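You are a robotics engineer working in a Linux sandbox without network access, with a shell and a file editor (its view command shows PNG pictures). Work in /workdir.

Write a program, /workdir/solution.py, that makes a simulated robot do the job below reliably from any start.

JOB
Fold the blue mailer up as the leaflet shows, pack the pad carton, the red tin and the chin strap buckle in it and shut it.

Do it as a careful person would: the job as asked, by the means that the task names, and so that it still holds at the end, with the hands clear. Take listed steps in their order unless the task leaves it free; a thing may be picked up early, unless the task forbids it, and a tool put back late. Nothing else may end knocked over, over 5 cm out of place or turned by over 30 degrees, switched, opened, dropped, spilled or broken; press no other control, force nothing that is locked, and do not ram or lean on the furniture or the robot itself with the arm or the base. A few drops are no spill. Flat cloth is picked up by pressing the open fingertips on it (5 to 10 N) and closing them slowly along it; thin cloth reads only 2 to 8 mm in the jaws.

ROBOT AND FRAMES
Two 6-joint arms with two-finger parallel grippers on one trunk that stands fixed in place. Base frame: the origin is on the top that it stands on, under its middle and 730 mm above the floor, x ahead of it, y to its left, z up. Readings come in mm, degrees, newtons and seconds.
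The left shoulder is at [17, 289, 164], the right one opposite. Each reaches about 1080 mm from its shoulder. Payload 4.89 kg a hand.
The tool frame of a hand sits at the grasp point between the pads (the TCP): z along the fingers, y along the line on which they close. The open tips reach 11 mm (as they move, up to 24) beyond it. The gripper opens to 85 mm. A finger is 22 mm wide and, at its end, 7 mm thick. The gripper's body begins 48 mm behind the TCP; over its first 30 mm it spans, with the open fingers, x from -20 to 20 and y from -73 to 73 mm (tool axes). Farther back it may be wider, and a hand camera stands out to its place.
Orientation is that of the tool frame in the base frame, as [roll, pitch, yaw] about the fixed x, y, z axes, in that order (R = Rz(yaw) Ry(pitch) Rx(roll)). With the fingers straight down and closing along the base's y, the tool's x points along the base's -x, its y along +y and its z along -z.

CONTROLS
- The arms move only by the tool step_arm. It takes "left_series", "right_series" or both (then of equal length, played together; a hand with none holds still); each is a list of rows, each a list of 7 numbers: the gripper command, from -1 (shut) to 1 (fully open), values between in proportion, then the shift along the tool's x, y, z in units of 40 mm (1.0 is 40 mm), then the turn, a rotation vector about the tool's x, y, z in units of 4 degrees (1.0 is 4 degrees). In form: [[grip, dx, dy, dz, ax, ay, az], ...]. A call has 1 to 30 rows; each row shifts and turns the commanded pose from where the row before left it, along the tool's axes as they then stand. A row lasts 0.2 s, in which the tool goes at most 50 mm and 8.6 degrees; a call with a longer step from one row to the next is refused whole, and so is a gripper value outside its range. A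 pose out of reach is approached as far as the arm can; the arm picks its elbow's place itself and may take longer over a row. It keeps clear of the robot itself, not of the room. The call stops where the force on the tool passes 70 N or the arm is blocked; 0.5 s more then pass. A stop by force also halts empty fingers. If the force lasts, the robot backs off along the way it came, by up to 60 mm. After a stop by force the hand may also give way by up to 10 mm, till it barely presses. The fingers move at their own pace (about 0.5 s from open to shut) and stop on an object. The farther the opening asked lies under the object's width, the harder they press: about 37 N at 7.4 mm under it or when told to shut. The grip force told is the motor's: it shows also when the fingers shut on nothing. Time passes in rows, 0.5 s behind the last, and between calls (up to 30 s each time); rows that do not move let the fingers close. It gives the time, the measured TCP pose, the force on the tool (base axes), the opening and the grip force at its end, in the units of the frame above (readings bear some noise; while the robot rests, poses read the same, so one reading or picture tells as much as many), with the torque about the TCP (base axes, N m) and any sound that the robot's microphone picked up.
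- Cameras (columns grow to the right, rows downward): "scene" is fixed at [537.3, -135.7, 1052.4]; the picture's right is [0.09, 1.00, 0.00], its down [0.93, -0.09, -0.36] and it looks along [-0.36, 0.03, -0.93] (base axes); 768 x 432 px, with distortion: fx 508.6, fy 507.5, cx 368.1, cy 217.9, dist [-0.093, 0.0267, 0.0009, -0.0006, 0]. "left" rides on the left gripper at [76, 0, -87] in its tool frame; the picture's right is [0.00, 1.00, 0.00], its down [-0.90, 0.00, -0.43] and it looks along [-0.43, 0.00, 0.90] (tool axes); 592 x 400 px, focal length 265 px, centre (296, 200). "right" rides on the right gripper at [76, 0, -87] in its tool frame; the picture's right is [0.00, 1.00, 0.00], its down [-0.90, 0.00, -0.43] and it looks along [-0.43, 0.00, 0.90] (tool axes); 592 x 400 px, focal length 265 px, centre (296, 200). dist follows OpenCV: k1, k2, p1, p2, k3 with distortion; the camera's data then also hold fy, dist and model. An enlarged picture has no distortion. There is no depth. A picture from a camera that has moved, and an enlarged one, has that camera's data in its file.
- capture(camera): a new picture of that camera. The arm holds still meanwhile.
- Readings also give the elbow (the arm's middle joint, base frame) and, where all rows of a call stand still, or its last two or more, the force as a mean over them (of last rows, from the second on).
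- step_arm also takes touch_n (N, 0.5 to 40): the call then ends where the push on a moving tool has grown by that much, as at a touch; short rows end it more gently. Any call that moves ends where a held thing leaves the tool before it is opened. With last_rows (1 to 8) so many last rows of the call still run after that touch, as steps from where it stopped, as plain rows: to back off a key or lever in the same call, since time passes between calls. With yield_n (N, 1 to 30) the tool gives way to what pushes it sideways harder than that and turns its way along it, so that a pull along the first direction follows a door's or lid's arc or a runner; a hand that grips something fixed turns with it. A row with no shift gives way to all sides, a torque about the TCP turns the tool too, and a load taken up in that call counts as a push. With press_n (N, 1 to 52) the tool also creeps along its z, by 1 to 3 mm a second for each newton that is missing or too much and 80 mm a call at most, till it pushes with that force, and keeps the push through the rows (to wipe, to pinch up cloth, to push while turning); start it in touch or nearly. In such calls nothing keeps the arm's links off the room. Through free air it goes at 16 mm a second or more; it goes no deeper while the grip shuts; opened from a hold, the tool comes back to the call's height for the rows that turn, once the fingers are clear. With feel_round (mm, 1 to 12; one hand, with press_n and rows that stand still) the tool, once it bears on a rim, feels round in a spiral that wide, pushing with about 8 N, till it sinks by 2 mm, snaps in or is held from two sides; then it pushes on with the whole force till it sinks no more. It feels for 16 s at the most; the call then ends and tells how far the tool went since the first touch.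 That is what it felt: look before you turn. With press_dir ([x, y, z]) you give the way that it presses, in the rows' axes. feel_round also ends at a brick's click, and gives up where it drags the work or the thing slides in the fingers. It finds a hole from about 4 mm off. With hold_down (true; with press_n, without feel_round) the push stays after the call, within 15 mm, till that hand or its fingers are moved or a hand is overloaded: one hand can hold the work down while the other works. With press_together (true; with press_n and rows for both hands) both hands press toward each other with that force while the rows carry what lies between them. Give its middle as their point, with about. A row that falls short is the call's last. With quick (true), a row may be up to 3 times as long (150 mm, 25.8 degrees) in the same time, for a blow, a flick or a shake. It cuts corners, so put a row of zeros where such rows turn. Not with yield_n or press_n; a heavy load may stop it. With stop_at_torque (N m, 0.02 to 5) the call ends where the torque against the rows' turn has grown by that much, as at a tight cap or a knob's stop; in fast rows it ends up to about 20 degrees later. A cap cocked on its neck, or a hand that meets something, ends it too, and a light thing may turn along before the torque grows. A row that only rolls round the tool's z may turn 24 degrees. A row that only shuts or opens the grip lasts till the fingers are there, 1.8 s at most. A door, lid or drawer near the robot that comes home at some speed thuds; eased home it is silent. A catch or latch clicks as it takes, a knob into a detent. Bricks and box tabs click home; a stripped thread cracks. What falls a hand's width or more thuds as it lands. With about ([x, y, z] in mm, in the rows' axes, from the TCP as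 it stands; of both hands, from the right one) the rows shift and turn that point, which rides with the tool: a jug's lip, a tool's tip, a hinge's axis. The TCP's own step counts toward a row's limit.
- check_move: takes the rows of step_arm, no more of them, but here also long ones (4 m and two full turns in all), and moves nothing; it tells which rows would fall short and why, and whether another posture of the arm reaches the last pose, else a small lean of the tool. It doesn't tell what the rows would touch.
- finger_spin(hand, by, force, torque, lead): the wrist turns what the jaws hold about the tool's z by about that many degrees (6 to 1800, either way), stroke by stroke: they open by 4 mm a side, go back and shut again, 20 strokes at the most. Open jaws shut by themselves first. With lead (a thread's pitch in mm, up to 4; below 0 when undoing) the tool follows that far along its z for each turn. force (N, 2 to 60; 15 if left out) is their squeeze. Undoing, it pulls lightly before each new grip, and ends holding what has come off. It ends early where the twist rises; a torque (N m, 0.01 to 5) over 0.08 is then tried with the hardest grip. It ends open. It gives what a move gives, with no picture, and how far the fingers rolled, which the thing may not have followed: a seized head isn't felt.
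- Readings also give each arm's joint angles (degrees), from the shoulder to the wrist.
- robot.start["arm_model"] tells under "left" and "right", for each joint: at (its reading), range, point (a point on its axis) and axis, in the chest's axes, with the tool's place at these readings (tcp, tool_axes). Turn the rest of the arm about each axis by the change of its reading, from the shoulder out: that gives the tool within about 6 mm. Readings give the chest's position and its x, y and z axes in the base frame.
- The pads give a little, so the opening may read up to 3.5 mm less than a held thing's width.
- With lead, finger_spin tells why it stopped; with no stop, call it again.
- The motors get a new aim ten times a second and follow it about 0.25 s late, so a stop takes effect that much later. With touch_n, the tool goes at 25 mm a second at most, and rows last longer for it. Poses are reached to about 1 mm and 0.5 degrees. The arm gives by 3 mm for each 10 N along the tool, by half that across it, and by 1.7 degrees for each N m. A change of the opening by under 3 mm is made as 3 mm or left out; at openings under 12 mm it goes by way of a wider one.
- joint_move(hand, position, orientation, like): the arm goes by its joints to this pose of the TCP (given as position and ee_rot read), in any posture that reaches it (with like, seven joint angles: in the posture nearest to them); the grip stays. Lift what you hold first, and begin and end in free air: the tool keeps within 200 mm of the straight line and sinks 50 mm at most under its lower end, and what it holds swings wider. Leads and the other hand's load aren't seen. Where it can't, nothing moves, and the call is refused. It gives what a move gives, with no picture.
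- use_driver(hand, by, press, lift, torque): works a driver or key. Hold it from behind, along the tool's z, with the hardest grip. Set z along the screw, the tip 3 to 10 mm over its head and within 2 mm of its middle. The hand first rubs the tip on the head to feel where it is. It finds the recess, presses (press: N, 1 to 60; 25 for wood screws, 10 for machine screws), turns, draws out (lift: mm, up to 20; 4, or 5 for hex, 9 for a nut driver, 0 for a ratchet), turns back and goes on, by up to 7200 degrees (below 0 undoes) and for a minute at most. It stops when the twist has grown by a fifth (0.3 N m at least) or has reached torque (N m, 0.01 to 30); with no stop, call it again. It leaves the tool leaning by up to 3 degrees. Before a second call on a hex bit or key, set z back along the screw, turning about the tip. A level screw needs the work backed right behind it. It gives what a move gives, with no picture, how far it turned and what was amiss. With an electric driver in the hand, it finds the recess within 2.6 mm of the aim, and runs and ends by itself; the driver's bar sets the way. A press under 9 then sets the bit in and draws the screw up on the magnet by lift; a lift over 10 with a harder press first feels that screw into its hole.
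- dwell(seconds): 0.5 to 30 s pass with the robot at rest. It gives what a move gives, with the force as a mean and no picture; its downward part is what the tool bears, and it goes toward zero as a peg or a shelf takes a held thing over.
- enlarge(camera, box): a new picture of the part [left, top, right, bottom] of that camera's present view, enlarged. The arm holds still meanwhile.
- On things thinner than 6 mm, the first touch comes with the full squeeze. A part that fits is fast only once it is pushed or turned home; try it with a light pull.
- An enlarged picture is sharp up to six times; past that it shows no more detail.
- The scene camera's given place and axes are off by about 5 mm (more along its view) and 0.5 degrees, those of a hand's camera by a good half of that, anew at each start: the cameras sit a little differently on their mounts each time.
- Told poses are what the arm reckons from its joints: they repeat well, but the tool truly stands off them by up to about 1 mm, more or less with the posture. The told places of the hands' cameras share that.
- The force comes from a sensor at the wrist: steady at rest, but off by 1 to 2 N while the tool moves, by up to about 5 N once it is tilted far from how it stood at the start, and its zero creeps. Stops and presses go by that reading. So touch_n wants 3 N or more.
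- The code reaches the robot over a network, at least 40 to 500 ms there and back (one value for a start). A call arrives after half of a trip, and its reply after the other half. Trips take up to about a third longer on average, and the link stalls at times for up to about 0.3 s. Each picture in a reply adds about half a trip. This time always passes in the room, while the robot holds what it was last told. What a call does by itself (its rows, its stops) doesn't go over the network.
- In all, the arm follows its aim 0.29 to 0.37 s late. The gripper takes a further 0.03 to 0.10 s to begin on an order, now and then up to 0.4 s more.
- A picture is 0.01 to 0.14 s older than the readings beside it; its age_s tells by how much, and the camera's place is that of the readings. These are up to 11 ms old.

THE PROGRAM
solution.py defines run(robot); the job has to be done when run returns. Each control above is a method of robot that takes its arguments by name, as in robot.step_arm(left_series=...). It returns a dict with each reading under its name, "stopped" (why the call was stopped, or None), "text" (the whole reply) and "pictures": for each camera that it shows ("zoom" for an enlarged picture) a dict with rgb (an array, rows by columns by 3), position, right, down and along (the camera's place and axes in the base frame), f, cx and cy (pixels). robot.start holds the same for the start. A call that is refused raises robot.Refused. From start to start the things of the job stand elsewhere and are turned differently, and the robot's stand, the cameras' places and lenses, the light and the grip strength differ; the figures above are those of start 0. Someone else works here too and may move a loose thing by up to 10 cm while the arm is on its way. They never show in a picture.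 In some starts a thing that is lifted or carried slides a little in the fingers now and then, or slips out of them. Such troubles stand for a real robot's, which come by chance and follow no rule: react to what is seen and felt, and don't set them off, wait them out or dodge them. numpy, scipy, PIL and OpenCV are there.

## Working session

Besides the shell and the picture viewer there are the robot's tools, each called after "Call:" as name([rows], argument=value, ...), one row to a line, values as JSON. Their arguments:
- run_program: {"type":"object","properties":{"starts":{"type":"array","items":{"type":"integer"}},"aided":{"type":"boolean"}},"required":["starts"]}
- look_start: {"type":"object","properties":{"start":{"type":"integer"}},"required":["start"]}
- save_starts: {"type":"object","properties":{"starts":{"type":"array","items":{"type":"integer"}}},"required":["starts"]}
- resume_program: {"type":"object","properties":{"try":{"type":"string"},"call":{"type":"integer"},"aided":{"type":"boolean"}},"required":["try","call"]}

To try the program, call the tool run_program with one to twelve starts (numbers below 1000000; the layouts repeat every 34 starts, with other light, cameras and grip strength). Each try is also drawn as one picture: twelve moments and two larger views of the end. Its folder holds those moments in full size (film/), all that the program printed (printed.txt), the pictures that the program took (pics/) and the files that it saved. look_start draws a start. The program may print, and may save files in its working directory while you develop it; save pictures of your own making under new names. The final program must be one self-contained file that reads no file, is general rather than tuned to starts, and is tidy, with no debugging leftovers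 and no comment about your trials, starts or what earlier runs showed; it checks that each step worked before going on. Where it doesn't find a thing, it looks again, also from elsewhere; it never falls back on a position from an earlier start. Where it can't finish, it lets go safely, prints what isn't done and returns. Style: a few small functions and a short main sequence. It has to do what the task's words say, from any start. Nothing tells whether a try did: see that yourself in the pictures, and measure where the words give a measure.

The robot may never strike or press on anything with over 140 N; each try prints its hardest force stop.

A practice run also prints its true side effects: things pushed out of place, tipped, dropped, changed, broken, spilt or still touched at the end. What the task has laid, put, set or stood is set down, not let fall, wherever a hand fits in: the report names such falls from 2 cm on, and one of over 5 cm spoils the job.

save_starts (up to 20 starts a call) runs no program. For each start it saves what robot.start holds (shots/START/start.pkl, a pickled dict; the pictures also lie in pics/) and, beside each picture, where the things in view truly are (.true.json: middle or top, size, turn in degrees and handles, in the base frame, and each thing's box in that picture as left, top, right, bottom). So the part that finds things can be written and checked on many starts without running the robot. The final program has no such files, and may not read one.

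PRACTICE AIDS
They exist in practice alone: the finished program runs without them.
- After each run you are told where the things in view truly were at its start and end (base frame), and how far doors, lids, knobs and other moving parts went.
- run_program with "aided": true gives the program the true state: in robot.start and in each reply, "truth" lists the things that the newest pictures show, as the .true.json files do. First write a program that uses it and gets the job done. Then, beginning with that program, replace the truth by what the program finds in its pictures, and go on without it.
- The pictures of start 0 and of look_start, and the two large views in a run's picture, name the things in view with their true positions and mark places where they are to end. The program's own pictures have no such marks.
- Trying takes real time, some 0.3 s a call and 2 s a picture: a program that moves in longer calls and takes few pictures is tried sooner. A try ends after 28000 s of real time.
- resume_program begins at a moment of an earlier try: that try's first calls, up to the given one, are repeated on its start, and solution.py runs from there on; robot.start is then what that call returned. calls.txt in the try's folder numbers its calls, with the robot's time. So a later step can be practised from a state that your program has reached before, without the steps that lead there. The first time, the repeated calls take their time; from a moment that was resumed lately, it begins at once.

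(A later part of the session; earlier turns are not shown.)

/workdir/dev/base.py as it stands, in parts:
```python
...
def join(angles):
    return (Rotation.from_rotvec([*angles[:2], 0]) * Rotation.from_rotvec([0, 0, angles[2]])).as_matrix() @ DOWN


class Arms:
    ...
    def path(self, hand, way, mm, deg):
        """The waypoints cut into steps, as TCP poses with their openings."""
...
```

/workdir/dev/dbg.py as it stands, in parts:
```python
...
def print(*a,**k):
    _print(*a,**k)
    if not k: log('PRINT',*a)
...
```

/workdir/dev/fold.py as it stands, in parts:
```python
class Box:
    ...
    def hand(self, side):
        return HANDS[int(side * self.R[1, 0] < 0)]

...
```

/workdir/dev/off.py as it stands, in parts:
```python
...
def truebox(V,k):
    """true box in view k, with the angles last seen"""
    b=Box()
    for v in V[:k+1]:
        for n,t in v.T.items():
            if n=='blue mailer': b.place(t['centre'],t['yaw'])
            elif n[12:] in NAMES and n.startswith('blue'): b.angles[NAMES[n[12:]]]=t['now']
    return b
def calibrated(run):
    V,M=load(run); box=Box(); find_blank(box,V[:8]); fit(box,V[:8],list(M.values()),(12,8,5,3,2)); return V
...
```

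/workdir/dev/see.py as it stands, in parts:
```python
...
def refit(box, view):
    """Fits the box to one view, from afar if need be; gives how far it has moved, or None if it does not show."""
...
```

```bash
cd /workdir; cat dev/dbg.py; cat dev/dry.py; cat dev/kin.py; cat dev/off.py; cat dev/q.sh dev/p.sh; cp -r dev dev_bak4
```

```text
# ---------------- development helpers
import time,json
np.set_printoptions(suppress=True,precision=1,linewidth=200)
def log(*a):
    with open('log.txt','a') as f: print(*a,file=f)
def fm(v): return '['+' '.join(f'{x:.1f}' for x in v)+']'
def short(n):
    n=n[12:]
    for a,b in(('left ','l'),('right ','r'),('front ear','FE'),('back ear','BE'),('outer wall','O'),('wall top','T'),('inner wall','I'),('lid wing','W'),('front wall','F'),('back wall','B')): n=n.replace(a,b)
    return n
class Spy:
    def __init__(s,robot):
        s.r=robot; s.start=robot.start; s.Refused=robot.Refused; s.T={}; s.n=0; s.note(robot.start); s.t0=time.time()
    def note(s,r):
        s.last=r.get('truth') or []
        for t in s.last:
            o=s.T.get(t['name'])
            if o and not t['name'].startswith('blue mailer ') and np.linalg.norm(A(o['centre'])-t['centre'])>6: log('  MOVED',s.n,t['name'],o['centre'],o.get('yaw'),'->',t['centre'],t.get('yaw'),t.get('tilt'))
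            s.T[t['name']]=t
    def __getattr__(s,k):
        def f(**kw):
            r=getattr(s.r,k)(**kw); s.n+=1; s.note(r)
            if k in('capture','enlarge') and s.last:
                with open('truth.txt','a') as fh: print(json.dumps([s.n,s.last]),file=fh)
            if r.get('stopped') and 'as was asked' not in r['stopped']: log('  STOP',s.n,r['stopped'][:140])
            if r.get('heard'): log('  HEARD',s.n,r['heard'])
            for l in r['text'].split('\n'):
                if l and k!='check_move' and l.split(':')[0].strip() not in r and not l.startswith('stopped') and k not in('capture','enlarge') or 'sound' in l or 'out of reach' in l: log('  NOTE',s.n,l[:200])
            return r
        return f
    def parts(s):
        o=[];m=''
        for t in s.last:
            if t['name']=='blue mailer': m=f"M{fm(t['centre'])} {t['yaw']} tilt {t['tilt']}"
            elif t['name'].startswith('blue') and 'now' in t and abs(t['now'])>.6: o.append(f"{short(t['name'])}={t['now']:.0f}")
        return m+' '+' '.join(sorted(o))
_print=print
def print(*a,**k):
    _print(*a,**k)
    if not k: log('PRINT',*a)
def lookinfo(arms,box,hand,moved,angles=None,before=None):
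    m=[t for t in arms.robot.last if t['name']=='blue mailer']; e=''
    if m: m=m[0]; e=f"err {fm(box.c[:2]-m['centre'][:2])} {wrap(2*(box.yaw-m['yaw']))/2:.1f}"
    else: e=f'{fm(box.c[:2])} {box.yaw:.1f}'
    if angles:
        after=box.angles; P=rim_points(box); o=[]
        for n in angles:
            box.angles={**after,n:after[n]+30}; ch=(np.linalg.norm(rim_points(box)-P,axis=1)>10)[box.numbers]
            if ch.any(): o.append(f"{n if isinstance(n,str) else ''.join(w[0] for w in n[0].split())}={box.seen[n]:.0f}:{box.agrees[ch].sum()}/{ch.sum()}")
        box.angles=after; e+=' '+' '.join(o)
    log(f"#{arms.robot.n} {'CHECK' if angles else 'LOOK'} {hand[0]} t={arms.now['t']:.0f} mv {moved and round(moved,1)} {box.agrees.mean():.2f}/{len(box.agrees)} {e} |",arms.robot.parts())
def show(arms,box,tag,hs='lr'):
    log(f"#{arms.robot.n} {tag} t={arms.now['t']:.0f}",*[f"{h[0]}{fm(box.R.T@(arms.tip(h)-box.c))} F{fm(box.R.T@A(arms.now[h+'_contact_force']))} g{arms.now[h+'_finger_gap']:.1f}" for h in HANDS if h[0] in hs],'|',arms.robot.parts())
def snap(arms,box,cam='scene',P=(0,20,50),w=260):
    rb=arms.robot
    if cam=='scene':
        if not hasattr(box,'cam'): box.cam=rb.start.get('pictures',{}).get('scene') or rb.capture(camera='scene')['pictures']['scene']
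        p=box.cam; d=box.c+box.R@A(P,float)-p['position']; z=d@p['along']
        u,v=p['cx']+p['f']*(d@p['right'])/z,p['cy']+p['f']*(d@p['down'])/z
        hh=w*432/768; l=int(max(0,min(768-w,u-w/2))); t=int(max(0,min(432-hh,v-hh/2)))
        rb.enlarge(camera='scene',box=[l,t,int(l+w),int(t+hh)])
    else: rb.capture(camera=cam)
    log(f'#{rb.n} snap',rb.parts())
def true_frame(arms,box):
    rb=arms.robot
    if not any(t['name']=='blue mailer' for t in rb.last): rb.capture(camera='scene')
    m=rb.T['blue mailer']; box.c=A([*m['centre'][:2],0.]); yaw=m['yaw']
    if abs((yaw-box.yaw+180)%360-180)>90: yaw+=180
    box.place(box.c,yaw)
"""kinematic dry run: python3 dev/dry.py start [start...]"""
import sys,pickle,json,os,importlib,traceback,numpy as np
sys.path[:0]=['/workdir','/workdir/dev']; os.chdir('/workdir/tmp')
from kin import *
from scipy.spatial.transform import Rotation as Rot
E=float(os.environ.get('EDGE',350))
LIM=A([[-170,170],[-95,112],[2,164],[-66,273],[-170,170],[-175,175]])
class Fake:
    class Refused(Exception): pass
    def __init__(s,n):
        s.start=pickle.load(open(f'/workdir/shots/{n}/start.pkl','rb')); s.start['truth']=[t for c in('left','right','scene') for t in json.load(open(f'/workdir/shots/{n}/pics/000_{c}.true.json'))['things']]
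        s.P={h:(A(s.start[h+'_position'],float),Rot.from_euler('xyz',s.start[h+'_ee_rot'],degrees=True).as_matrix()) for h in('left','right')}
        s.g={h:85 for h in s.P}; s.t=0; s.n=0; s.bad={}; s.q={}
        x=380; s.vice=[(A([x-85,428,216.]),A([x+85,428,216.]),10),(A([x,420,216.]),A([x,500,216.]),20),(A([x-50,510,240.]),A([x+50,510,240.]),35),(A([x-110,500,150.]),A([x+400,500,150.]),25)]
        s.vice=[(a+[E-350,dy,0],b+[E-350,dy,0],r) for a,b,r in s.vice for dy in(0,-50)]
    def reply(s):
        r={'t':s.t,'stopped':None,'text':'','pictures':s.start['pictures']}; s.n+=1
        for h,(p,R) in s.P.items(): r.update({h+'_position':p,h+'_ee_rot':Rot.from_matrix(R).as_euler('xyz',degrees=True),h+'_finger_gap':max(s.g[h],2.7),h+'_contact_force':[0,0,0],h+'_finger_force':0})
        return r
    def warn(s,k,v):
        st=[f for f in traceback.extract_stack() if f.filename.endswith('solution.py') and f.name not in('f','move','go','press','fold','move_item')]
        key=('>'.join(f'{f.name}:{f.lineno}' for f in st[:3]),k)
        s.bad[key]=min(v,s.bad.get(key,1e9))
    def check(s):
        C={}
        for h,(p,R) in s.P.items():
            o=ik(h,p,R)
            if o is None: s.warn(h+' unreachable',-1); continue
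            q,c=o; m=np.minimum(q-LIM[:,0],LIM[:,1]-q); m[4]=min(m[4],q[4]-12,168-q[4])
            if h in s.q and abs(q-s.q[h]).max()>40: s.warn(h+' jump',-abs(q-s.q[h]).max())
            s.q[h]=q
            if m.min()<5: s.warn(f'{h} q{m.argmin()+1}',m.min())
            hc=handcaps(p,R); C[h]=c+hc
            d=clear(c[:3],c[5:]+hc)
            if d[0]<35: s.warn(f'{h} self {d[1:]}',d[0])
            d=clear(C[h][2:],s.vice)
            if d[0]<25: s.warn(f'{h} vice {d[1:]}',d[0])
            bx=min(min(a[0],b[0])-r for a,b,r in C[h])
            if bx<E-640: s.warn(f'{h} back',bx-(E-700))
            if getattr(s,'box',None) is not None and s.box.angles.get('back'):
                P=s.S.rim_points(s.box)[::2]; P=P[P[:,2]>40]
                for j in (4,5,6,7,8,10,11):
                    a,b,r=C[h][j]; v=b-a; u=np.clip((P-a)@v/(v@v),0,1)[:,None]; dd=np.linalg.norm(P-a-u*v,axis=1).min()-r
                    if dd<8: s.warn(f'{h} box{j}',dd)
            d=clear(C[h][2:],POLE)
            if d[0]<25: s.warn(f'{h} pole {d[1:]}',d[0])
        if len(C)==2:
            d=clear(C['left'][2:],C['right'][2:])
            if d[0]<25: s.warn(f'arms {d[1:]}',d[0])
    def step_arm(s,left_series=None,right_series=None,**kw):
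        S={h:v for h,v in(('left',left_series),('right',right_series)) if v}; n=max(map(len,S.values())); assert n<=30
        for i in range(n):
            for h,rows in S.items():
                r=A(rows[i]); p,R=s.P[h]
                if np.linalg.norm(r[1:4])*40>50 or np.linalg.norm(r[4:])*4>8.6: s.warn('row too long',-1)
                s.P[h]=p+R@r[1:4]*40,R@Rot.from_rotvec(r[4:]*4,degrees=True).as_matrix(); s.g[h]=(r[0]+1)*42.5; s.g[h]+=8*(round(s.g[h]) in(39,35,28,71,58))
            if i%2==0 or i==n-1: s.check()
        s.t+=n*.2+.8; return s.reply()
    def dwell(s,seconds): s.t+=seconds+.3; return s.reply()
    def capture(s,**k): return s.reply()
    enlarge=capture
if __name__=='__main__':
    import solution as S
    sys.path[:0]=['/workdir/tmp']; from g1 import layouts
    L=layouts(); E400={2,4,8,10,13,14,16,19,23,25,28,32,33}; S.log=lambda *a:0
    for n in map(int,sys.argv[1:]):
        E=400 if n in E400 else 350; T=L[n]; f=Fake(n); m=T['blue mailer']
        pos={k:[A(t['centre'][:2]),t['yaw']] for k,t in T.items() if 'yaw' in t and 'centre' in t}
        pos.setdefault('red tin',[A([150.,250]),0]); pos.setdefault('chin strap buckle',[A([60.,220]),0])
        S.picture=lambda a,h:0; S.fit=lambda *a,**k:(0,np.ones(200,bool)); S.refit=lambda *a:0; S.stands=lambda *a:True; S.lookinfo=lambda *a:0; S.print=lambda *a:('folded, packed' in a[0]) or print(*a); S.find_edge=lambda v:E
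        S.find_blank=lambda box,v:(box.place(m['centre'],m['yaw']),setattr(f,'box',box))[1]; f.S=S
        cur=[None]
        def locate(v,it,area,e): cur[0]=it; return 1,*pos[it.name]
        S.locate=locate
        if not hasattr(S,'_sd'): S._sd=S.set_down
        def sd(arms,hand,width,play,*poses):
            p=pos[cur[0].name]; p[0]=poses[-1][:2]; p[1]+=poses[-1][3]-poses[0][3]; return S._sd(arms,hand,width,play,*poses)
        S.set_down=sd; S.holding=lambda *a:True
        if hasattr(S,'dry_patch'): S.dry_patch()
        S.run(f); print('start',n,'t',round(f.t),'calls',f.n)
        B={}
        for (w,k),v in f.bad.items():
            k=k.split(' (')[0],w.split('>')[1].split(':')[0] if '>' in w else w
            if v<B.get(k,(1e9,))[0]: B[k]=(v,w)
        for k,(v,w) in B.items():
            if not(k[0].endswith(('self','q3','pole','vice')) and k[1] in('pack','clear_way')): print('  ',k[0],round(v),w)
import numpy as np
A=np.array
def ik(hand,p,R,flip=False):
    """points of the arm (base frame) and its joint angles for a TCP pose, None if out of reach"""
    s=1 if hand=='right' else -1
    b=A([60.,-420*s,164.]); w=p-R[:,2]*242; d=w-b; r=np.hypot(d[0],d[1])
    if r<135: return None
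    az=np.arctan2(d[1],d[0])-s*np.arcsin(134/r)
    e=A([np.cos(az),np.sin(az),0]); n=s*A([-np.sin(az),np.cos(az),0]); up=A([0,0,1.])
    k=np.cross(n,R[:,2])*(-s); 
    if np.linalg.norm(k)<1e-6: return None
    k=k/np.linalg.norm(k)*(-1 if flip else 1)
    w1=w-100*k; x,z=(w1-b)@e,w1[2]-164; D=np.hypot(x,z)
    c=(D*D-425**2-392.2**2)/(2*425*392.2)
    if abs(c)>1: return None
    q3=np.arccos(c); q2=np.arctan2(x,z)-np.arctan2(392.2*np.sin(q3),425+392.2*c)
    el=b+425*(np.sin(q2)*e+np.cos(q2)*up)
    q4=np.degrees(q2+q3+np.arctan2(k@up,k@e)); q4=(q4+80)%360-80
    q5=np.degrees(np.arccos(np.clip(R[:,2]@n,-1,1)))*(-1 if flip else 1)
    q6=np.degrees(np.arctan2(R[:,1]@k,-R[:,0]@k))*s
    q=A([np.degrees(az)*s,np.degrees(q2),np.degrees(q3),q4,q5,q6])
    caps=[(b-[0,0,150],b+[0,0,10],66),(b,b+150*n,62),(b+138*n,el+138*n,52),(el+150*n,el+5*n,62),(el+7*n,w1-127*n,44),
          (w1-162*n,w1-70*n,42),(w1-20*k,w1+40*k,42),(w-20*R[:,2],p-R[:,2]*105,42)]
    return q,caps
def segdist(a,b,c,d):
    t=np.linspace(0,1,12)[:,None]; P=a+(b-a)*t; v=d-c
    u=np.clip((P-c)@v/(v@v),0,1)[:,None]; return np.linalg.norm(P-c-u*v,axis=1).min()
def handcaps(p,R):
    L=lambda *x:p+R@A(x,float)
    return [(L(0,-48,-68),L(0,48,-68),20),(L(0,0,-50),L(0,0,10),16),(L(40,0,-120),L(78,0,-92),18),(L(-48,0,-130),L(-48,0,-110),20)]
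POLE=[(A([0,0,0.]),A([0,0,60.]),55),(A([0,0,0.]),A([0,0,1000.]),22)]
def clear(c1,c2):
    return min((segdist(a,b,c,d)-r-s,i,j) for i,(a,b,r) in enumerate(c1) for j,(c,d,s) in enumerate(c2))
if __name__=='__main__':
    from scipy.spatial.transform import Rotation as Rot
    np.set_printoptions(suppress=True,precision=1)
    for h,p,e,q in [('left',[287.8,118.2,171.1],[-150,.1,174.2],[10.7,-25.5,141.5,118.9,60.1,5.6]),('right',[424.4,-20.1,170.4],[150,.1,173.9],[21.2,2.4,124.3,141.6,63.7,30.7]),('left',[548.7,116.8,269.4],[180,0,180],[18.3,10,90.5,100.5,90,18.3])]:
        print(ik(h,A(p),Rot.from_euler('xyz',e,degrees=True).as_matrix())[0],q)
"""offline helpers: from off import *"""
import sys,json,glob,os,time
exec(''.join(open(f'/workdir/dev/{f}.py').read() for f in('base','model','see','items','fold','lid')))
np.set_printoptions(suppress=True,precision=2,linewidth=200)
def load(run,gap=85):
    """views and truths of a run, in order"""
    run=glob.glob(f'/workdir/runs/{run}*')[0]; M={h:np.zeros(6) for h in HANDS}; V=[]
    TT=[json.loads(l) for l in open(run+'/truth.txt')] if os.path.exists(run+'/truth.txt') else []
    fs=[f for f in sorted(glob.glob(run+'/pics/*.png'),key=lambda f:int(os.path.basename(f).split('_')[0])) if '000_' not in f and('left' in f or 'right' in f)]
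    for i,f in enumerate(fs):
        p=json.load(open(f[:-4]+'.json')); p['rgb']=cv2.imread(f)[:,:,::-1]; h='left' if 'left' in f else 'right'
        v=View(p,gap,M[h]); v.file=f; v.hand=h; v.T={t['name']:t for t in TT[i][1]} if len(TT)==len(fs) else {}; V.append(v)
    return V,M
def draw(view,box,s=1):
    im=cv2.resize(cv2.imread(view.file),None,fx=s,fy=s,interpolation=cv2.INTER_CUBIC)
    n,px,out=visible_rim(view,box); o=rim_offsets(view,px,out,3)
    for p,d in zip(px,o): cv2.circle(im,np.round(((p+.5)*s-.5)*16).astype(int).tolist(),int(16*1.2),(0,0,255) if not np.isfinite(d) else (0,255,0) if abs(d)<1.2 else (0,255,255),-1,cv2.LINE_AA,4)
    cv2.putText(im,os.path.basename(view.file)[:-4],(3,16),0,.55,(0,0,255),2)
    return im
def sheet(ims,cols=3):
    ims=list(ims)
    while len(ims)%cols: ims.append(ims[0]*0)
    cv2.imwrite('/workdir/tmp/a.png',np.vstack([np.hstack(ims[i:i+cols]) for i in range(0,len(ims),cols)]))
NAMES={'front wall':'front','back wall':'back','lid':'lid','tuck flap':'tuck'}
for sd,w in((-1,'left'),(1,'right')):
    NAMES.update({f'{w} {a}':(b,sd) for a,b in(('front ear',)*2,('back ear',)*2,('outer wall','outer'),('wall top','ridge'),('inner wall','inner'),('lid wing','wing'))})
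def truebox(V,k):
    """true box in view k, with the angles last seen"""
    b=Box()
    for v in V[:k+1]:
        for n,t in v.T.items():
            if n=='blue mailer': b.place(t['centre'],t['yaw'])
            elif n[12:] in NAMES and n.startswith('blue'): b.angles[NAMES[n[12:]]]=t['now']
    return b
def calibrated(run):
    V,M=load(run); box=Box(); find_blank(box,V[:8]); fit(box,V[:8],list(M.values()),(12,8,5,3,2)); return V
def idx(V,call): return [int(os.path.basename(v.file).split('_')[0]) for v in V].index(call)
#!/bin/bash
# short report of a run: dev/q.sh 046
for r in /workdir/runs/$1*; do echo "--- $(basename $r)"; /workdir/dev/p.sh 260 $r | grep -E "${2:-PRINT|STOP|NOTE|mv None|in box at.*\[ ?-?[0-9]{1,2}\.[0-9]? +-?[0-9]{1,2}\.|real}" | sed -E 's/; the commanded pose.*//; s/\(the readings are from after the stop\)//' | cut -c1-${3:-170}; done
#!/bin/bash
d=${2:-$(ls -dt /workdir/runs/*/ | head -1)}; cat $(find $d -name log.txt) | sed -E 's/ (l|r)[ITOW]=-?1\b//g; s/ tilt 0//; s/ g0\.0//g; s/\.0( |\])/\1/g; s/ (l|r)(BE|FE|O)=(89|90)//g; s/ (l|r)(I|T)=(8[6-9]|9[0-4])//g' | cut -c1-${1:-220}; basename $d; date
```

```bash
cd /workdir; for s in 71 73 46; do r=$(ls -d runs/046_start$s); echo "--- $s"; dev/p.sh 230 $r | sed -n '/== folding a wing/,$p' | grep -vE "shut \(|HEARD" | head -48; done
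```

```text
--- 71
== folding a wing
#348 gripped t=827 r[28.3 -57.2 34.4] F[0.3 -0.5 -0.7] g2.7 | M[281 -62 2] -72 B=89 F=89 lid=-1
  MOVED 349 blue mailer [281.0, -62.0, 2] -72 -> [262.0, -59.0, 3] -128 0
  MOVED 349 pad carton [301.0, -111.0, 12] -157 -> [232.0, -104.0, 12] 147 0
  MOVED 349 red tin [289.0, -2.0, 12] -158 -> [314.0, -28.0, 13] 148 0
  MOVED 349 chin strap buckle [270.0, -57.0, 11] 18 -> [260.0, -47.0, 12] -37 0
#352 LOOK l t=835 mv 2.9 0.62/118 err [2 -1.4] 0.6 | M[261 -60 2] -128 B=89 F=89 lid=-1
#355 wing t=847 l[-46.2 46.7 110.9] F[-2.3 0.1 0.4] g38.8 | M[261 -61 2] -129 F=89 lW=144 lid=-1
#357 wing top t=854 l[-46.3 52.5 110.7] F[-2.7 -0.8 0.3] g20.7 | M[261 -61 2] -128 F=89 lW=156 lid=-3
#365 CHECK l t=872 mv 1.4 0.84/116 err [1.8 -0.4] 0.5 w=93:13/15 | M[260 -61 2] -128 B=89 lW=91 lid=-1
== folding the tuck
#369 gripped t=881 l[-27.7 -57.1 34.8] F[-0.7 1.1 0.9] g2.7 | M[263 -59 2] -127 B=89 F=90 lW=91 lid=-1
  MOVED 370 pad carton [233.0, -104.0, 12] 147 -> [291.0, -103.0, 12] -144 0
  MOVED 370 red tin [315.0, -28.0, 12] 148 -> [249.0, 2.0, 12] -142 0
  MOVED 370 chin strap buckle [261.0, -47.0, 12] -37 -> [248.0, -56.0, 11] 33 0
#373 LOOK r t=889 mv 5.1 0.68/105 err [0.6 0.9] 0.9 | M[260 -58 2] -58 B=89 F=90 lW=91
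#377 tuck gripped t=898 r[51.3 62.5 195.5] F[-1.3 -1.6 -0.2] g3.2 | M[260 -58 2] -58 B=89 F=89 lW=91 lid=-3 tuck flap=1
#378 tuck top t=904 r[51 42.4 164.2] F[0 -2.9 -0.2] g3.2 | M[261 -58 2] -58 B=88 F=89 tuck flap=120
#388 CHECK r t=928 mv 1.9 0.89/147 err [0.9 1.1] 0.2 tuck=69:41/43 | M[260 -58 2] -58 B=89 lW=82 lid=-1 tuck flap=68
== folding a wing
#393 gripped t=939 l[-27.7 -56.7 34.7] F[0.9 1 0.6] g2.7 | M[260 -56 2] -58 B=89 F=89 lW=83 lid=-1
#397 LOOK r t=944 mv 1.6 0.75/149 err [0.6 0.4] 0 | M[261 -59 2] -58 B=89 F=89 lW=83 lid=-1 tuck flap=68
#400 wing t=956 r[46.6 46.8 109.8] F[1.1 -1.1 -0.2] g38.1 | M[261 -58 2] -58 F=89 rW=145 tuck flap=68
#402 wing top t=962 r[46.4 51.9 110.2] F[0 -2 -0.1] g20.4 | M[261 -59 2] -58 F=89 lid=-2 rW=157 tuck flap=68
#410 CHECK r t=980 mv 0.7 0.95/140 err [1 0.7] -0.1 w=93:11/12 | M[261 -59 2] -58 B=89 lW=80 lid=-1 rW=92 tuck flap=68
== shutting the lid
#415 gripped t=991 l[-27.1 -56.4 34.3] F[0.8 0.8 0.7] g2.7 | M[262 -57 2] -58 B=89 F=89 lW=80 lid=-1
  MOVED 416 pad carton [293.0, -102.0, 12] -144 -> [279.0, -110.0, 12] -161 0
  MOVED 416 red tin [251.0, 3.0, 12] -142 -> [270.0, 2.0, 13] -160 0
#420 LOOK l t=1000 mv 1.8 0.91/156 err [0.9 -0.7] 0.1 | M[262 -58 2] -76 B=89 lW=80 lid=-1 rW=92 tuck flap=68
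#423 ridge held t=1009 l[-96.2 -15.2 63.8] F[-2.7 -4.5 34.9] r[293.5 98 250.9] F[-0.4 -0.1 -0.2] | M[262 -58 2] -76 B=89 F=89 lW=80 lid=-1 rW=92 tuck flap=68
#425 LOOK r t=1011 mv 1.3 0.89/142 err [1.2 0.3] 0 | M[262 -58 2] -76 B=89 F=89 lW=80 lid=-1 rW=92 tuck flap=68
#428 over t=1018 r[15.1 53 177.1] F[-1.2 -0.7 0.4] g50.3 | M[262 -59 2] -76 B=90 F=89 lW=80 lid=-1 rW=92 tuck flap=68
  MOVED 432 blue mailer [260.0, -60.0, 2] -78 -> [252.0, -63.0, 2] -83 0
  MOVED 432 pad carton [275.0, -112.0, 12] -163 -> [262.0, -117.0, 12] -168 0
  MOVED 432 chin strap buckle [250.0, -54.0, 11] 12 -> [242.0, -56.0, 11] 7 0
  STOP 433 stopped in row 4 (right hand): the held thing left the tool; the commanded pose is now the measured one
#439 down t=1038 r[14.9 -57.1 70] F[-0.3 -0.8 2.2] g50 | M[251 -64 2] -83 F=89 lT=95 lW=88 lid=85 rW=89 tuck flap=94
#442 pressed t=1044 r[14.8 -42.6 68.8] F[0.2 0 1.7] | M[251 -64 2] -83 F=89 lT=95 lW=88 lid=87 rW=89 tuck flap=93
#443 pressed t=1047 r[15.1 -42.3 61.9] F[1.7 -2.2 11.8] | M[251 -64 2] -83 F=89 lT=95 lW=88 lid=92 rW=89 tuck flap=88
#451 CHECK r t=1062 mv 27.2 0.92/136 err [0.6 0.9] -0.2 front=90:25/27 lid=90:23/23 | M[251 -64 2] -83 B=91 lW=89 lid=89 rW=89
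PRINT The mailer is folded, packed and shut.
real 1076.8387594223022 1066.0
046_start71
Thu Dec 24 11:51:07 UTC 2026
--- 73
== folding a wing
#333 gripped t=782 r[27.8 -56.6 34.5] F[-0.1 0.7 1] g2.9 | M[282 -61 2] -70 B=89 F=89
  MOVED 334 blue mailer [282.0, -61.0, 2] -70 -> [263.0, -59.0, 3] -128 0
  MOVED 334 pad carton [299.0, -112.0, 12] 23 -> [229.0, -101.0, 12] -35 0
  MOVED 334 red tin [287.0, -1.0, 12] -156 -> [314.0, -27.0, 13] 148 0
  MOVED 334 chin strap buckle [271.0, -56.0, 12] -161 -> [261.0, -47.0, 12] 142 0
#337 LOOK l t=790 mv 2.7 0.66/114 err [0.5 -1.5] 0.5 | M[263 -59 2] -128 B=90 F=89
#340 wing t=802 l[-46.7 45.7 109.7] F[-0.6 -0.9 -0.2] g37.6 | M[262 -61 2] -128 F=89 lW=143 lid=-1
#342 wing top t=808 l[-46.5 51.6 110.3] F[-0.5 -1 0.2] g20.8 | M[262 -61 2] -128 F=89 lW=156 lid=-2
#350 CHECK l t=825 mv 0.9 0.84/110 err [0.9 -0.8] 0.6 w=92:10/13 | M[262 -60 2] -128 B=89 lW=91 lid=-1
== folding the tuck
#354 gripped t=834 l[-28.5 -57.4 34.2] F[1.7 -0.3 -0.5] g2.9 | M[265 -58 2] -127 B=89 F=89 lW=91
  MOVED 355 pad carton [229.0, -100.0, 12] -35 -> [286.0, -107.0, 12] 34 0
  MOVED 355 red tin [315.0, -26.0, 12] 148 -> [248.0, 1.0, 12] -143 0
  MOVED 355 chin strap buckle [262.0, -46.0, 11] 141 -> [248.0, -56.0, 12] -150 0
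#358 LOOK r t=842 mv 3.2 0.67/109 err [0.1 -0.1] 0.5 | M[261 -58 2] -58 B=89 F=89 lW=91
#362 tuck gripped t=851 r[52.3 62.9 194.8] F[-3.7 -1.5 2] g2.9 | M[261 -58 2] -58 B=89 F=89 lW=91 lid=-3 tuck flap=1
#363 tuck top t=857 r[52.2 43.3 164.6] F[-4.6 -1.8 3.8] g3.2 | M[262 -58 2] -58 B=89 F=89 tuck flap=119
#373 CHECK r t=880 mv 1 0.90/154 err [0.9 -0.8] 0.2 tuck=69:41/43 | M[260 -57 2] -58 B=89 lW=82 lid=-1 tuck flap=68
== folding a wing
#378 gripped t=891 l[-27.9 -56.1 34.9] F[0.6 -2.1 0.1] g2.9 | M[260 -56 2] -58 B=89 F=90 lW=82 lid=-1
#382 LOOK r t=896 mv 2.3 0.73/182 err [0.4 0.3] 0.5 | M[261 -59 2] -58 B=89 F=90 lW=82 lid=-1 tuck flap=68
#385 wing t=908 r[46.2 47.1 109.6] F[0.7 -1.9 1.5] g38.7 | M[261 -57 2] -57 F=89 lid=-1 rW=143 tuck flap=68
#387 wing top t=914 r[46.4 52.4 109.9] F[-0 -1.7 1.5] g20.8 | M[261 -57 2] -58 F=89 lid=-2 rW=156 tuck flap=68
#395 CHECK r t=932 mv 1 0.92/143 err [1.2 -0.7] 0.4 w=92:10/12 | M[261 -58 2] -58 B=89 lW=82 lid=-1 rW=91 tuck flap=68
== shutting the lid
#400 gripped t=942 l[-27.5 -57.2 34.9] F[1 -2.5 -0.1] g2.9 | M[261 -57 3] -58 B=89 F=89 lW=82 lid=-1
  MOVED 401 pad carton [287.0, -107.0, 12] 34 -> [271.0, -114.0, 13] 16 0
  MOVED 401 red tin [249.0, 1.0, 13] -142 -> [268.0, 1.0, 12] -160 0
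#405 LOOK l t=951 mv 1.8 0.89/133 err [1.3 -0.3] 0 | M[261 -58 2] -76 B=89 lW=80 lid=-1 rW=91 tuck flap=68
#408 ridge held t=959 l[-96.8 -14.2 63.2] F[-2.5 -6.9 34.3] r[293 98 251.4] F[-0.5 0.4 -0.1] | M[261 -58 2] -76 B=89 F=89 lW=80 lid=-1 rW=91 tuck flap=68
#410 LOOK r t=961 mv 0.3 0.90/164 err [1.2 -0.3] 0.1 | M[261 -58 2] -76 B=89 F=89 lW=80 lid=-1 rW=91 tuck flap=68
#413 over t=968 r[15.4 52.4 177.1] F[0.7 -0.2 1] g50.1 | M[261 -58 2] -76 B=89 F=89 lW=80 lid=-1 rW=91 tuck flap=68
  MOVED 417 blue mailer [260.0, -60.0, 2] -77 -> [247.0, -65.0, 2] -85 0
  MOVED 417 pad carton [268.0, -115.0, 12] 14 -> [248.0, -121.0, 12] 7 0
  MOVED 417 red tin [268.0, -1.0, 12] -162 -> [264.0, -8.0, 12] -169 0
  MOVED 417 chin strap buckle [249.0, -55.0, 11] -169 -> [237.0, -59.0, 11] -177 0
  MOVED 418 blue mailer [247.0, -65.0, 2] -85 -> [234.0, -68.0, 2] -93 0
  MOVED 418 pad carton [248.0, -121.0, 12] 7 -> [227.0, -124.0, 12] -1 0
  MOVED 418 red tin [264.0, -8.0, 12] -169 -> [258.0, -14.0, 12] -177 0
  MOVED 418 chin strap buckle [237.0, -59.0, 11] -177 -> [225.0, -60.0, 11] 175 0
  MOVED 419 blue mailer [234.0, -68.0, 2] -93 -> [226.0, -69.0, 2] -98 0
  MOVED 419 pad carton [227.0, -124.0, 12] -1 -> [213.0, -124.0, 12] -6 0
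  MOVED 419 chin strap buckle [225.0, -60.0, 11] 175 -> [217.0, -61.0, 11] 170 0
  MOVED 420 blue mailer [226.0, -69.0, 2] -98 -> [217.0, -70.0, 2] -102 0
  MOVED 420 pad carton [213.0, -124.0, 12] -6 -> [200.0, -124.0, 12] -11 0
  MOVED 420 chin strap buckle [217.0, -61.0, 11] 170 -> [209.0, -61.0, 11] 165 0
  MOVED 421 blue mailer [217.0, -70.0, 2] -102 -> [208.0, -70.0, 2] -105 0
--- 46
== folding a wing
#304 gripped t=711 r[27.9 -57.3 34.5] F[-0 -1.3 2] g2.8 | M[276 -62 2] -71 B=89 F=89
  MOVED 305 blue mailer [276.0, -62.0, 2] -71 -> [260.0, -60.0, 2] -128 0
  MOVED 305 pad carton [292.0, -115.0, 12] 18 -> [225.0, -102.0, 12] -38 0
  MOVED 305 red tin [285.0, -2.0, 12] 57 -> [313.0, -30.0, 12] 2 0
  MOVED 305 chin strap buckle [266.0, -57.0, 11] -162 -> [259.0, -48.0, 11] 142 0
#308 LOOK l t=719 mv 0.9 0.68/151 err [0.5 0.5] -0.1 | M[260 -61 2] -128 B=90 F=89
#311 wing t=732 l[-46.9 46.8 110.1] F[-1.5 -1.2 4] g38.1 | M[259 -62 2] -129 F=89 lW=143 lid=-1
#313 wing top t=738 l[-46.7 52.4 109.7] F[0.4 -0.6 3.6] g20.5 | M[259 -61 2] -128 F=89 lW=156 lid=-2
#321 CHECK l t=755 mv 1 0.86/120 err [0.7 1] -0.1 w=93:13/14 | M[259 -62 2] -128 B=89 lW=91 lid=-1
== folding the tuck
#325 gripped t=764 l[-27.8 -56.9 34.5] F[-0.1 0.7 1.5] g2.8 | M[260 -60 2] -128 B=89 F=90 lT=85 lW=91 lid=-1
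  MOVED 326 pad carton [224.0, -102.0, 12] -39 -> [284.0, -109.0, 12] 31 0
  MOVED 326 red tin [313.0, -30.0, 12] 2 -> [249.0, 0.0, 12] 71 0
  MOVED 326 chin strap buckle [259.0, -48.0, 11] 142 -> [247.0, -57.0, 12] -149 0
#329 LOOK r t=772 mv 2 0.76/108 err [0.2 0.5] -0.2 | M[259 -59 2] -58 B=89 F=90 lT=85 lW=91 lid=-1
#333 tuck gripped t=781 r[52.2 63 195.2] F[-1.8 -3 4.7] g2.8 | M[259 -59 2] -58 B=89 F=89 lT=85 lW=91 lid=-3 tuck flap=1
#334 tuck top t=787 r[51.9 43.5 164] F[-2.5 -3.8 7] g3.1 | M[260 -59 2] -58 B=89 F=89 lT=85 lid=-1 tuck flap=120
#344 CHECK r t=810 mv 1.4 0.94/143 err [0.5 0.3] -0.5 tuck=69:41/43 | M[259 -58 2] -58 B=89 lT=85 lW=85 lid=-1 tuck flap=68
== folding a wing
#349 gripped t=820 l[-27.6 -57.1 34.8] F[-1.6 -0.9 1.4] g2.8 | M[258 -57 2] -59 B=89 F=89 lT=85 lW=85 lid=-1
#353 LOOK r t=826 mv 2.1 0.79/147 err [0.7 1.3] -0.1 | M[258 -60 2] -58 tilt 1 B=89 F=89 lT=85 lW=85 lid=-1 tuck flap=68
#356 wing t=837 r[46.5 47.2 109.3] F[1 -2.3 3.8] g38.1 | M[258 -58 2] -58 F=89 lT=85 lid=-1 rW=145 tuck flap=68
#358 wing top t=843 r[46 51.6 109.7] F[-1 -2.7 4] g20.5 | M[258 -58 2] -58 F=89 lT=85 lid=-2 rW=157 tuck flap=68
#366 CHECK r t=861 mv 1.3 0.97/159 err [0.4 0.4] -0.2 w=92:13/14 | M[258 -58 2] -58 B=89 lT=85 lW=82 lid=-1 rW=91 tuck flap=68
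== shutting the lid
#371 gripped t=871 l[-28.2 -57 35] F[-1.1 -0.7 1.3] g2.8 | M[258 -57 3] -58 B=89 F=90 lT=85 lW=83 lid=-1
  MOVED 372 pad carton [283.0, -107.0, 13] 31 -> [268.0, -114.0, 13] 13 0
  MOVED 372 red tin [248.0, 3.0, 13] 71 -> [268.0, 1.0, 13] 53 0
#376 LOOK l t=880 mv 2.2 0.94/176 err [1.4 0.1] -0.5 | M[258 -59 2] -76 B=90 lT=85 lW=78 lid=-1 rW=91 tuck flap=68
#379 ridge held t=888 l[-96.6 -14.8 63.2] F[-3.2 -5.2 33.2] r[292.9 104.3 250.6] F[-0.9 -0.3 0.1] | M[258 -59 2] -76 B=90 F=90 lT=85 lW=78 lid=-1 rW=91 tuck flap=68
#381 LOOK r t=890 mv 0.2 0.91/162 err [1.4 -0.1] -0.5 | M[258 -59 2] -76 B=90 F=90 lT=85 lW=78 lid=-1 rW=91 tuck flap=68
#384 over t=897 r[15 53.5 178.1] F[1.2 0.8 1.3] g50.5 | M[259 -59 2] -76 B=90 F=90 lT=85 lW=78 lid=-1 rW=91 tuck flap=68
  MOVED 388 blue mailer [257.0, -61.0, 2] -77 -> [248.0, -64.0, 2] -83 0
  MOVED 388 pad carton [265.0, -116.0, 12] 11 -> [250.0, -120.0, 12] 6 0
  MOVED 388 chin strap buckle [248.0, -54.0, 11] -168 -> [240.0, -57.0, 11] -174 0
  MOVED 389 blue mailer [248.0, -64.0, 2] -83 -> [241.0, -66.0, 2] -87 0
  MOVED 389 pad carton [250.0, -120.0, 12] 6 -> [241.0, -122.0, 12] 2 0
  MOVED 389 chin strap buckle [240.0, -57.0, 11] -174 -> [234.0, -58.0, 11] -178 0
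  MOVED 390 blue mailer [241.0, -66.0, 2] -87 -> [230.0, -68.0, 2] -94 0
  MOVED 390 pad carton [241.0, -122.0, 12] 2 -> [225.0, -123.0, 12] -4 0
  MOVED 390 chin strap buckle [234.0, -58.0, 11] -178 -> [224.0, -59.0, 11] 176 0
  MOVED 391 blue mailer [230.0, -68.0, 2] -94 -> [219.0, -69.0, 2] -100 0
  MOVED 391 pad carton [225.0, -123.0, 12] -4 -> [208.0, -124.0, 12] -10 0
  MOVED 391 red tin [258.0, -13.0, 12] 37 -> [253.0, -18.0, 12] 31 0
  MOVED 391 chin strap buckle [224.0, -59.0, 11] 176 -> [214.0, -60.0, 11] 170 0
  MOVED 392 blue mailer [219.0, -69.0, 2] -100 -> [213.0, -70.0, 2] -103 0
  MOVED 392 pad carton [208.0, -124.0, 12] -10 -> [200.0, -124.0, 12] -13 0
```

```bash
cd /workdir; cat tmp/v7.py; echo ------; cat tmp/v8.py; ls runs | tail -20; head -c 1500 runs/046_start71/calls.txt
```

```text
import sys; sys.path[:0]=['/workdir/dev']
from off import *
ims=[]
for run,calls in(('045_start35',(342,385,426)),('045_start41',(321,364,404))):
    V=calibrated(run); TT=[json.loads(l)[0] for l in open(f'/workdir/runs/{run}/truth.txt')]
    for c in calls:
        k=TT.index(c); b=truebox(V,k); fit(b,[V[k]],reaches=(3,2)); ims.append(draw(V[k],b,2)[60:560,250:950])
sheet(ims,3)
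------
import sys; sys.path[:0]=['/workdir/dev']
from off import *
ims=[]
for run,calls in(('046_start70',(332,)),('046_start76',(371,)),('045_start41',(300,))):
    V,M=load(run); TT=[json.loads(l)[0] for l in open(f'/workdir/runs/{run}/truth.txt')]
    for c in calls:
        v=V[TT.index(c)]; im=cv2.imread(v.file); crop=lambda a:cv2.resize(a[60:260,130:400],None,fx=2,fy=2,interpolation=cv2.INTER_CUBIC)
        ims+=[crop(im),crop(np.uint8(np.dstack([v.black*255,v.orange*255,v.red*255])))]
sheet(ims[::2]+ims[1::2],3)
043_start35
043_start41
043_start46
043_start53
044_start35
044_start41
044_start46
044_start53
045_start35
045_start41
045_start46
045_start53
046_start46
046_start68
046_start70
046_start71
046_start72
046_start73
046_start74
046_start76
1 3.0 s step_arm
2 6.6 s step_arm
3 6.7 s capture
4 10.4 s step_arm
5 10.6 s capture
6 14.1 s step_arm
7 14.3 s capture
8 17.6 s step_arm
9 17.7 s capture
10 21.4 s step_arm
11 21.6 s capture
12 25.3 s step_arm
13 25.4 s capture
14 28.9 s step_arm
15 29.1 s capture
16 32.4 s step_arm
17 32.6 s capture
18 45.0 s step_arm
19 51.5 s step_arm
20 52.9 s step_arm
21 59.7 s step_arm
22 61.5 s step_arm
23 61.7 s capture
24 63.2 s step_arm
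25 65.5 s step_arm
26 67.0 s step_arm
27 69.8 s step_arm
28 70.8 s step_arm
29 73.2 s step_arm
30 74.6 s step_arm
31 76.6 s step_arm
32 76.7 s capture
33 83.7 s step_arm
34 87.8 s step_arm
35 92.4 s step_arm
36 93.8 s step_arm
37 95.6 s step_arm
38 101.6 s step_arm
39 101.8 s capture
40 108.3 s step_arm
41 109.7 s step_arm
42 112.5 s step_arm
43 113.7 s step_arm
44 115.9 s step_arm
45 117.7 s step_arm
46 119.5 s step_arm
47 121.3 s step_arm
48 123.1 s step_arm
49 124.9 s step_arm
50 126.5 s step_arm
51 127.7 s step_arm
52 129.1 s step_arm
53 130.5 s step_arm
54 132.3 s step_arm
55 134.1 s step_arm
56 138.0 s step_arm
57 143.7 s dwell
58 146.3 s step_arm
59 147.3 s step_arm
60 149.1 s step_arm
61 151.3 s step_arm
62 152.5 s step_arm
63 154.5 s step_arm
64 157.7 s step_arm
65 163.7 s step_arm
66 163.8 s capture
67 165.3 s step_arm
68 165.5 s capture
69 170.5 s step_arm
70 171.9 s step_arm
71 173.3 s step_arm
72 174.7 s step_arm
73 181.5 s step_arm
74 183.3 s step_arm
75 185.5 s step_arm
76 187.1 s step_arm
77 190.5 s step_arm
78 190.6 s capture
79 194
```

```bash
cd /workdir; cat > tmp/w1.py <<'E'
import sys,re; sys.path[:0]=['/workdir/dev']
from off import *
from multiprocessing import Pool
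def one(run):
    out=[]
    V=calibrated(run); TT=[json.loads(l)[0] for l in open(f'/workdir/runs/{run}/truth.txt')]
    if len(TT)!=len(V): return run+' mismatch'
    for k,c in enumerate(TT):
        b=truebox(V,k); T=dict(b.angles)
        if not(T.get(('wing',1),0)>70 and T.get(('wing',-1),0)>70 and T.get('lid',0)<30): continue
        b.angles={'front':90,'back':90,'lid':-1,'tuck':67,**{(n,s):90 for n in('front ear','back ear','outer','ridge','inner') for s in(-1,1)},('wing',-1):91,('wing',1):91}
        mv=refit(b,V[k])
        out.append(f"{run} {c} {V[k].hand[0]} {b.agrees.mean():.2f} "+' '.join(f"{n}={b.seen[n]:.0f}/{T[n]:.0f}" for n in('lid','tuck',('wing',-1),('wing',1))))
    return '\n'.join(out)
for s in Pool(4).map(one,['045_start35','045_start41','045_start53','046_start46','046_start71','046_start73','046_start74']): print(s)
E
nproc; python3 tmp/w1.py
```

```text
2
045_start35 385 r 0.91 lid=-1/-1 tuck=68/67 ('wing', -1)=92/91 ('wing', 1)=93/92
045_start35 395 l 0.91 lid=-1/-1 tuck=68/67 ('wing', -1)=92/91 ('wing', 1)=92/92
045_start35 400 r 0.85 lid=-1/-1 tuck=68/67 ('wing', -1)=92/91 ('wing', 1)=93/92
045_start41 364 r 0.95 lid=-1/-1 tuck=67/67 ('wing', -1)=91/90 ('wing', 1)=92/91
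045_start41 374 l 0.96 lid=-1/-0 tuck=67/66 ('wing', -1)=91/90 ('wing', 1)=92/91
045_start41 379 r 0.91 lid=-1/-0 tuck=67/66 ('wing', -1)=91/90 ('wing', 1)=92/91
045_start53 368 r 0.96 lid=-2/-1 tuck=68/66 ('wing', -1)=91/90 ('wing', 1)=92/90
045_start53 378 l 0.91 lid=-1/-1 tuck=67/66 ('wing', -1)=91/90 ('wing', 1)=91/90
045_start53 383 r 0.91 lid=-1/-1 tuck=68/66 ('wing', -1)=91/90 ('wing', 1)=92/90
046_start46 366 r 0.97 lid=-2/-1 tuck=69/68 ('wing', -1)=83/82 ('wing', 1)=92/91
046_start46 376 l 0.94 lid=-1/-1 tuck=68/68 ('wing', -1)=79/78 ('wing', 1)=92/91
046_start46 381 r 0.91 lid=-2/-1 tuck=69/68 ('wing', -1)=78/78 ('wing', 1)=92/91
046_start46 404 r 0.94 lid=14/13 tuck=74/69 ('wing', -1)=91/91 ('wing', 1)=93/91
046_start46 407 r 0.94 lid=13/13 tuck=74/69 ('wing', -1)=91/91 ('wing', 1)=93/91
046_start46 410 r 0.41 lid=2/13 tuck=70/69 ('wing', -1)=91/91 ('wing', 1)=91/91
046_start46 420 l 0.90 lid=13/13 tuck=71/69 ('wing', -1)=91/74 ('wing', 1)=91/91
046_start46 422 l 0.51 lid=4/13 tuck=65/69 ('wing', -1)=81/74 ('wing', 1)=91/91
046_start46 427 r 0.61 lid=-3/16 tuck=61/70 ('wing', -1)=90/77 ('wing', 1)=91/90
046_start46 433 r 0.67 lid=10/16 tuck=67/70 ('wing', -1)=91/77 ('wing', 1)=78/90
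046_start46 436 r 0.37 lid=1/16 tuck=79/70 ('wing', -1)=91/77 ('wing', 1)=93/90
046_start46 439 r 0.77 lid=16/16 tuck=70/70 ('wing', -1)=91/77 ('wing', 1)=92/90
046_start46 449 l 0.39 lid=2/12 tuck=71/69 ('wing', -1)=91/74 ('wing', 1)=87/90
046_start46 451 l 0.39 lid=2/12 tuck=68/69 ('wing', -1)=91/74 ('wing', 1)=87/90
046_start46 453 l 0.50 lid=9/12 tuck=75/69 ('wing', -1)=80/74 ('wing', 1)=90/90
046_start46 459 r 0.95 lid=15/16 tuck=72/70 ('wing', -1)=91/78 ('wing', 1)=93/90
046_start46 462 r 0.47 lid=-2/16 tuck=89/70 ('wing', -1)=91/78 ('wing', 1)=91/90
046_start71 410 r 0.95 lid=-2/-1 tuck=69/68 ('wing', -1)=81/80 ('wing', 1)=93/92
046_start71 420 l 0.91 lid=-1/-1 tuck=69/68 ('wing', -1)=82/80 ('wing', 1)=93/92
046_start71 425 r 0.89 lid=-1/-1 tuck=69/68 ('wing', -1)=81/80 ('wing', 1)=93/92
046_start73 395 r 0.92 lid=-2/-1 tuck=69/68 ('wing', -1)=83/82 ('wing', 1)=92/91
046_start73 405 l 0.89 lid=-2/-1 tuck=69/68 ('wing', -1)=81/80 ('wing', 1)=92/91
046_start73 410 r 0.90 lid=-2/-1 tuck=68/68 ('wing', -1)=80/80 ('wing', 1)=92/91
046_start74 392 r 0.92 lid=-2/-1 tuck=69/68 ('wing', -1)=82/80 ('wing', 1)=93/92
046_start74 402 l 0.82 lid=-2/-1 tuck=69/68 ('wing', -1)=101/79 ('wing', 1)=92/91
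046_start74 407 r 0.82 lid=-1/-1 tuck=68/68 ('wing', -1)=81/79 ('wing', 1)=92/91
```

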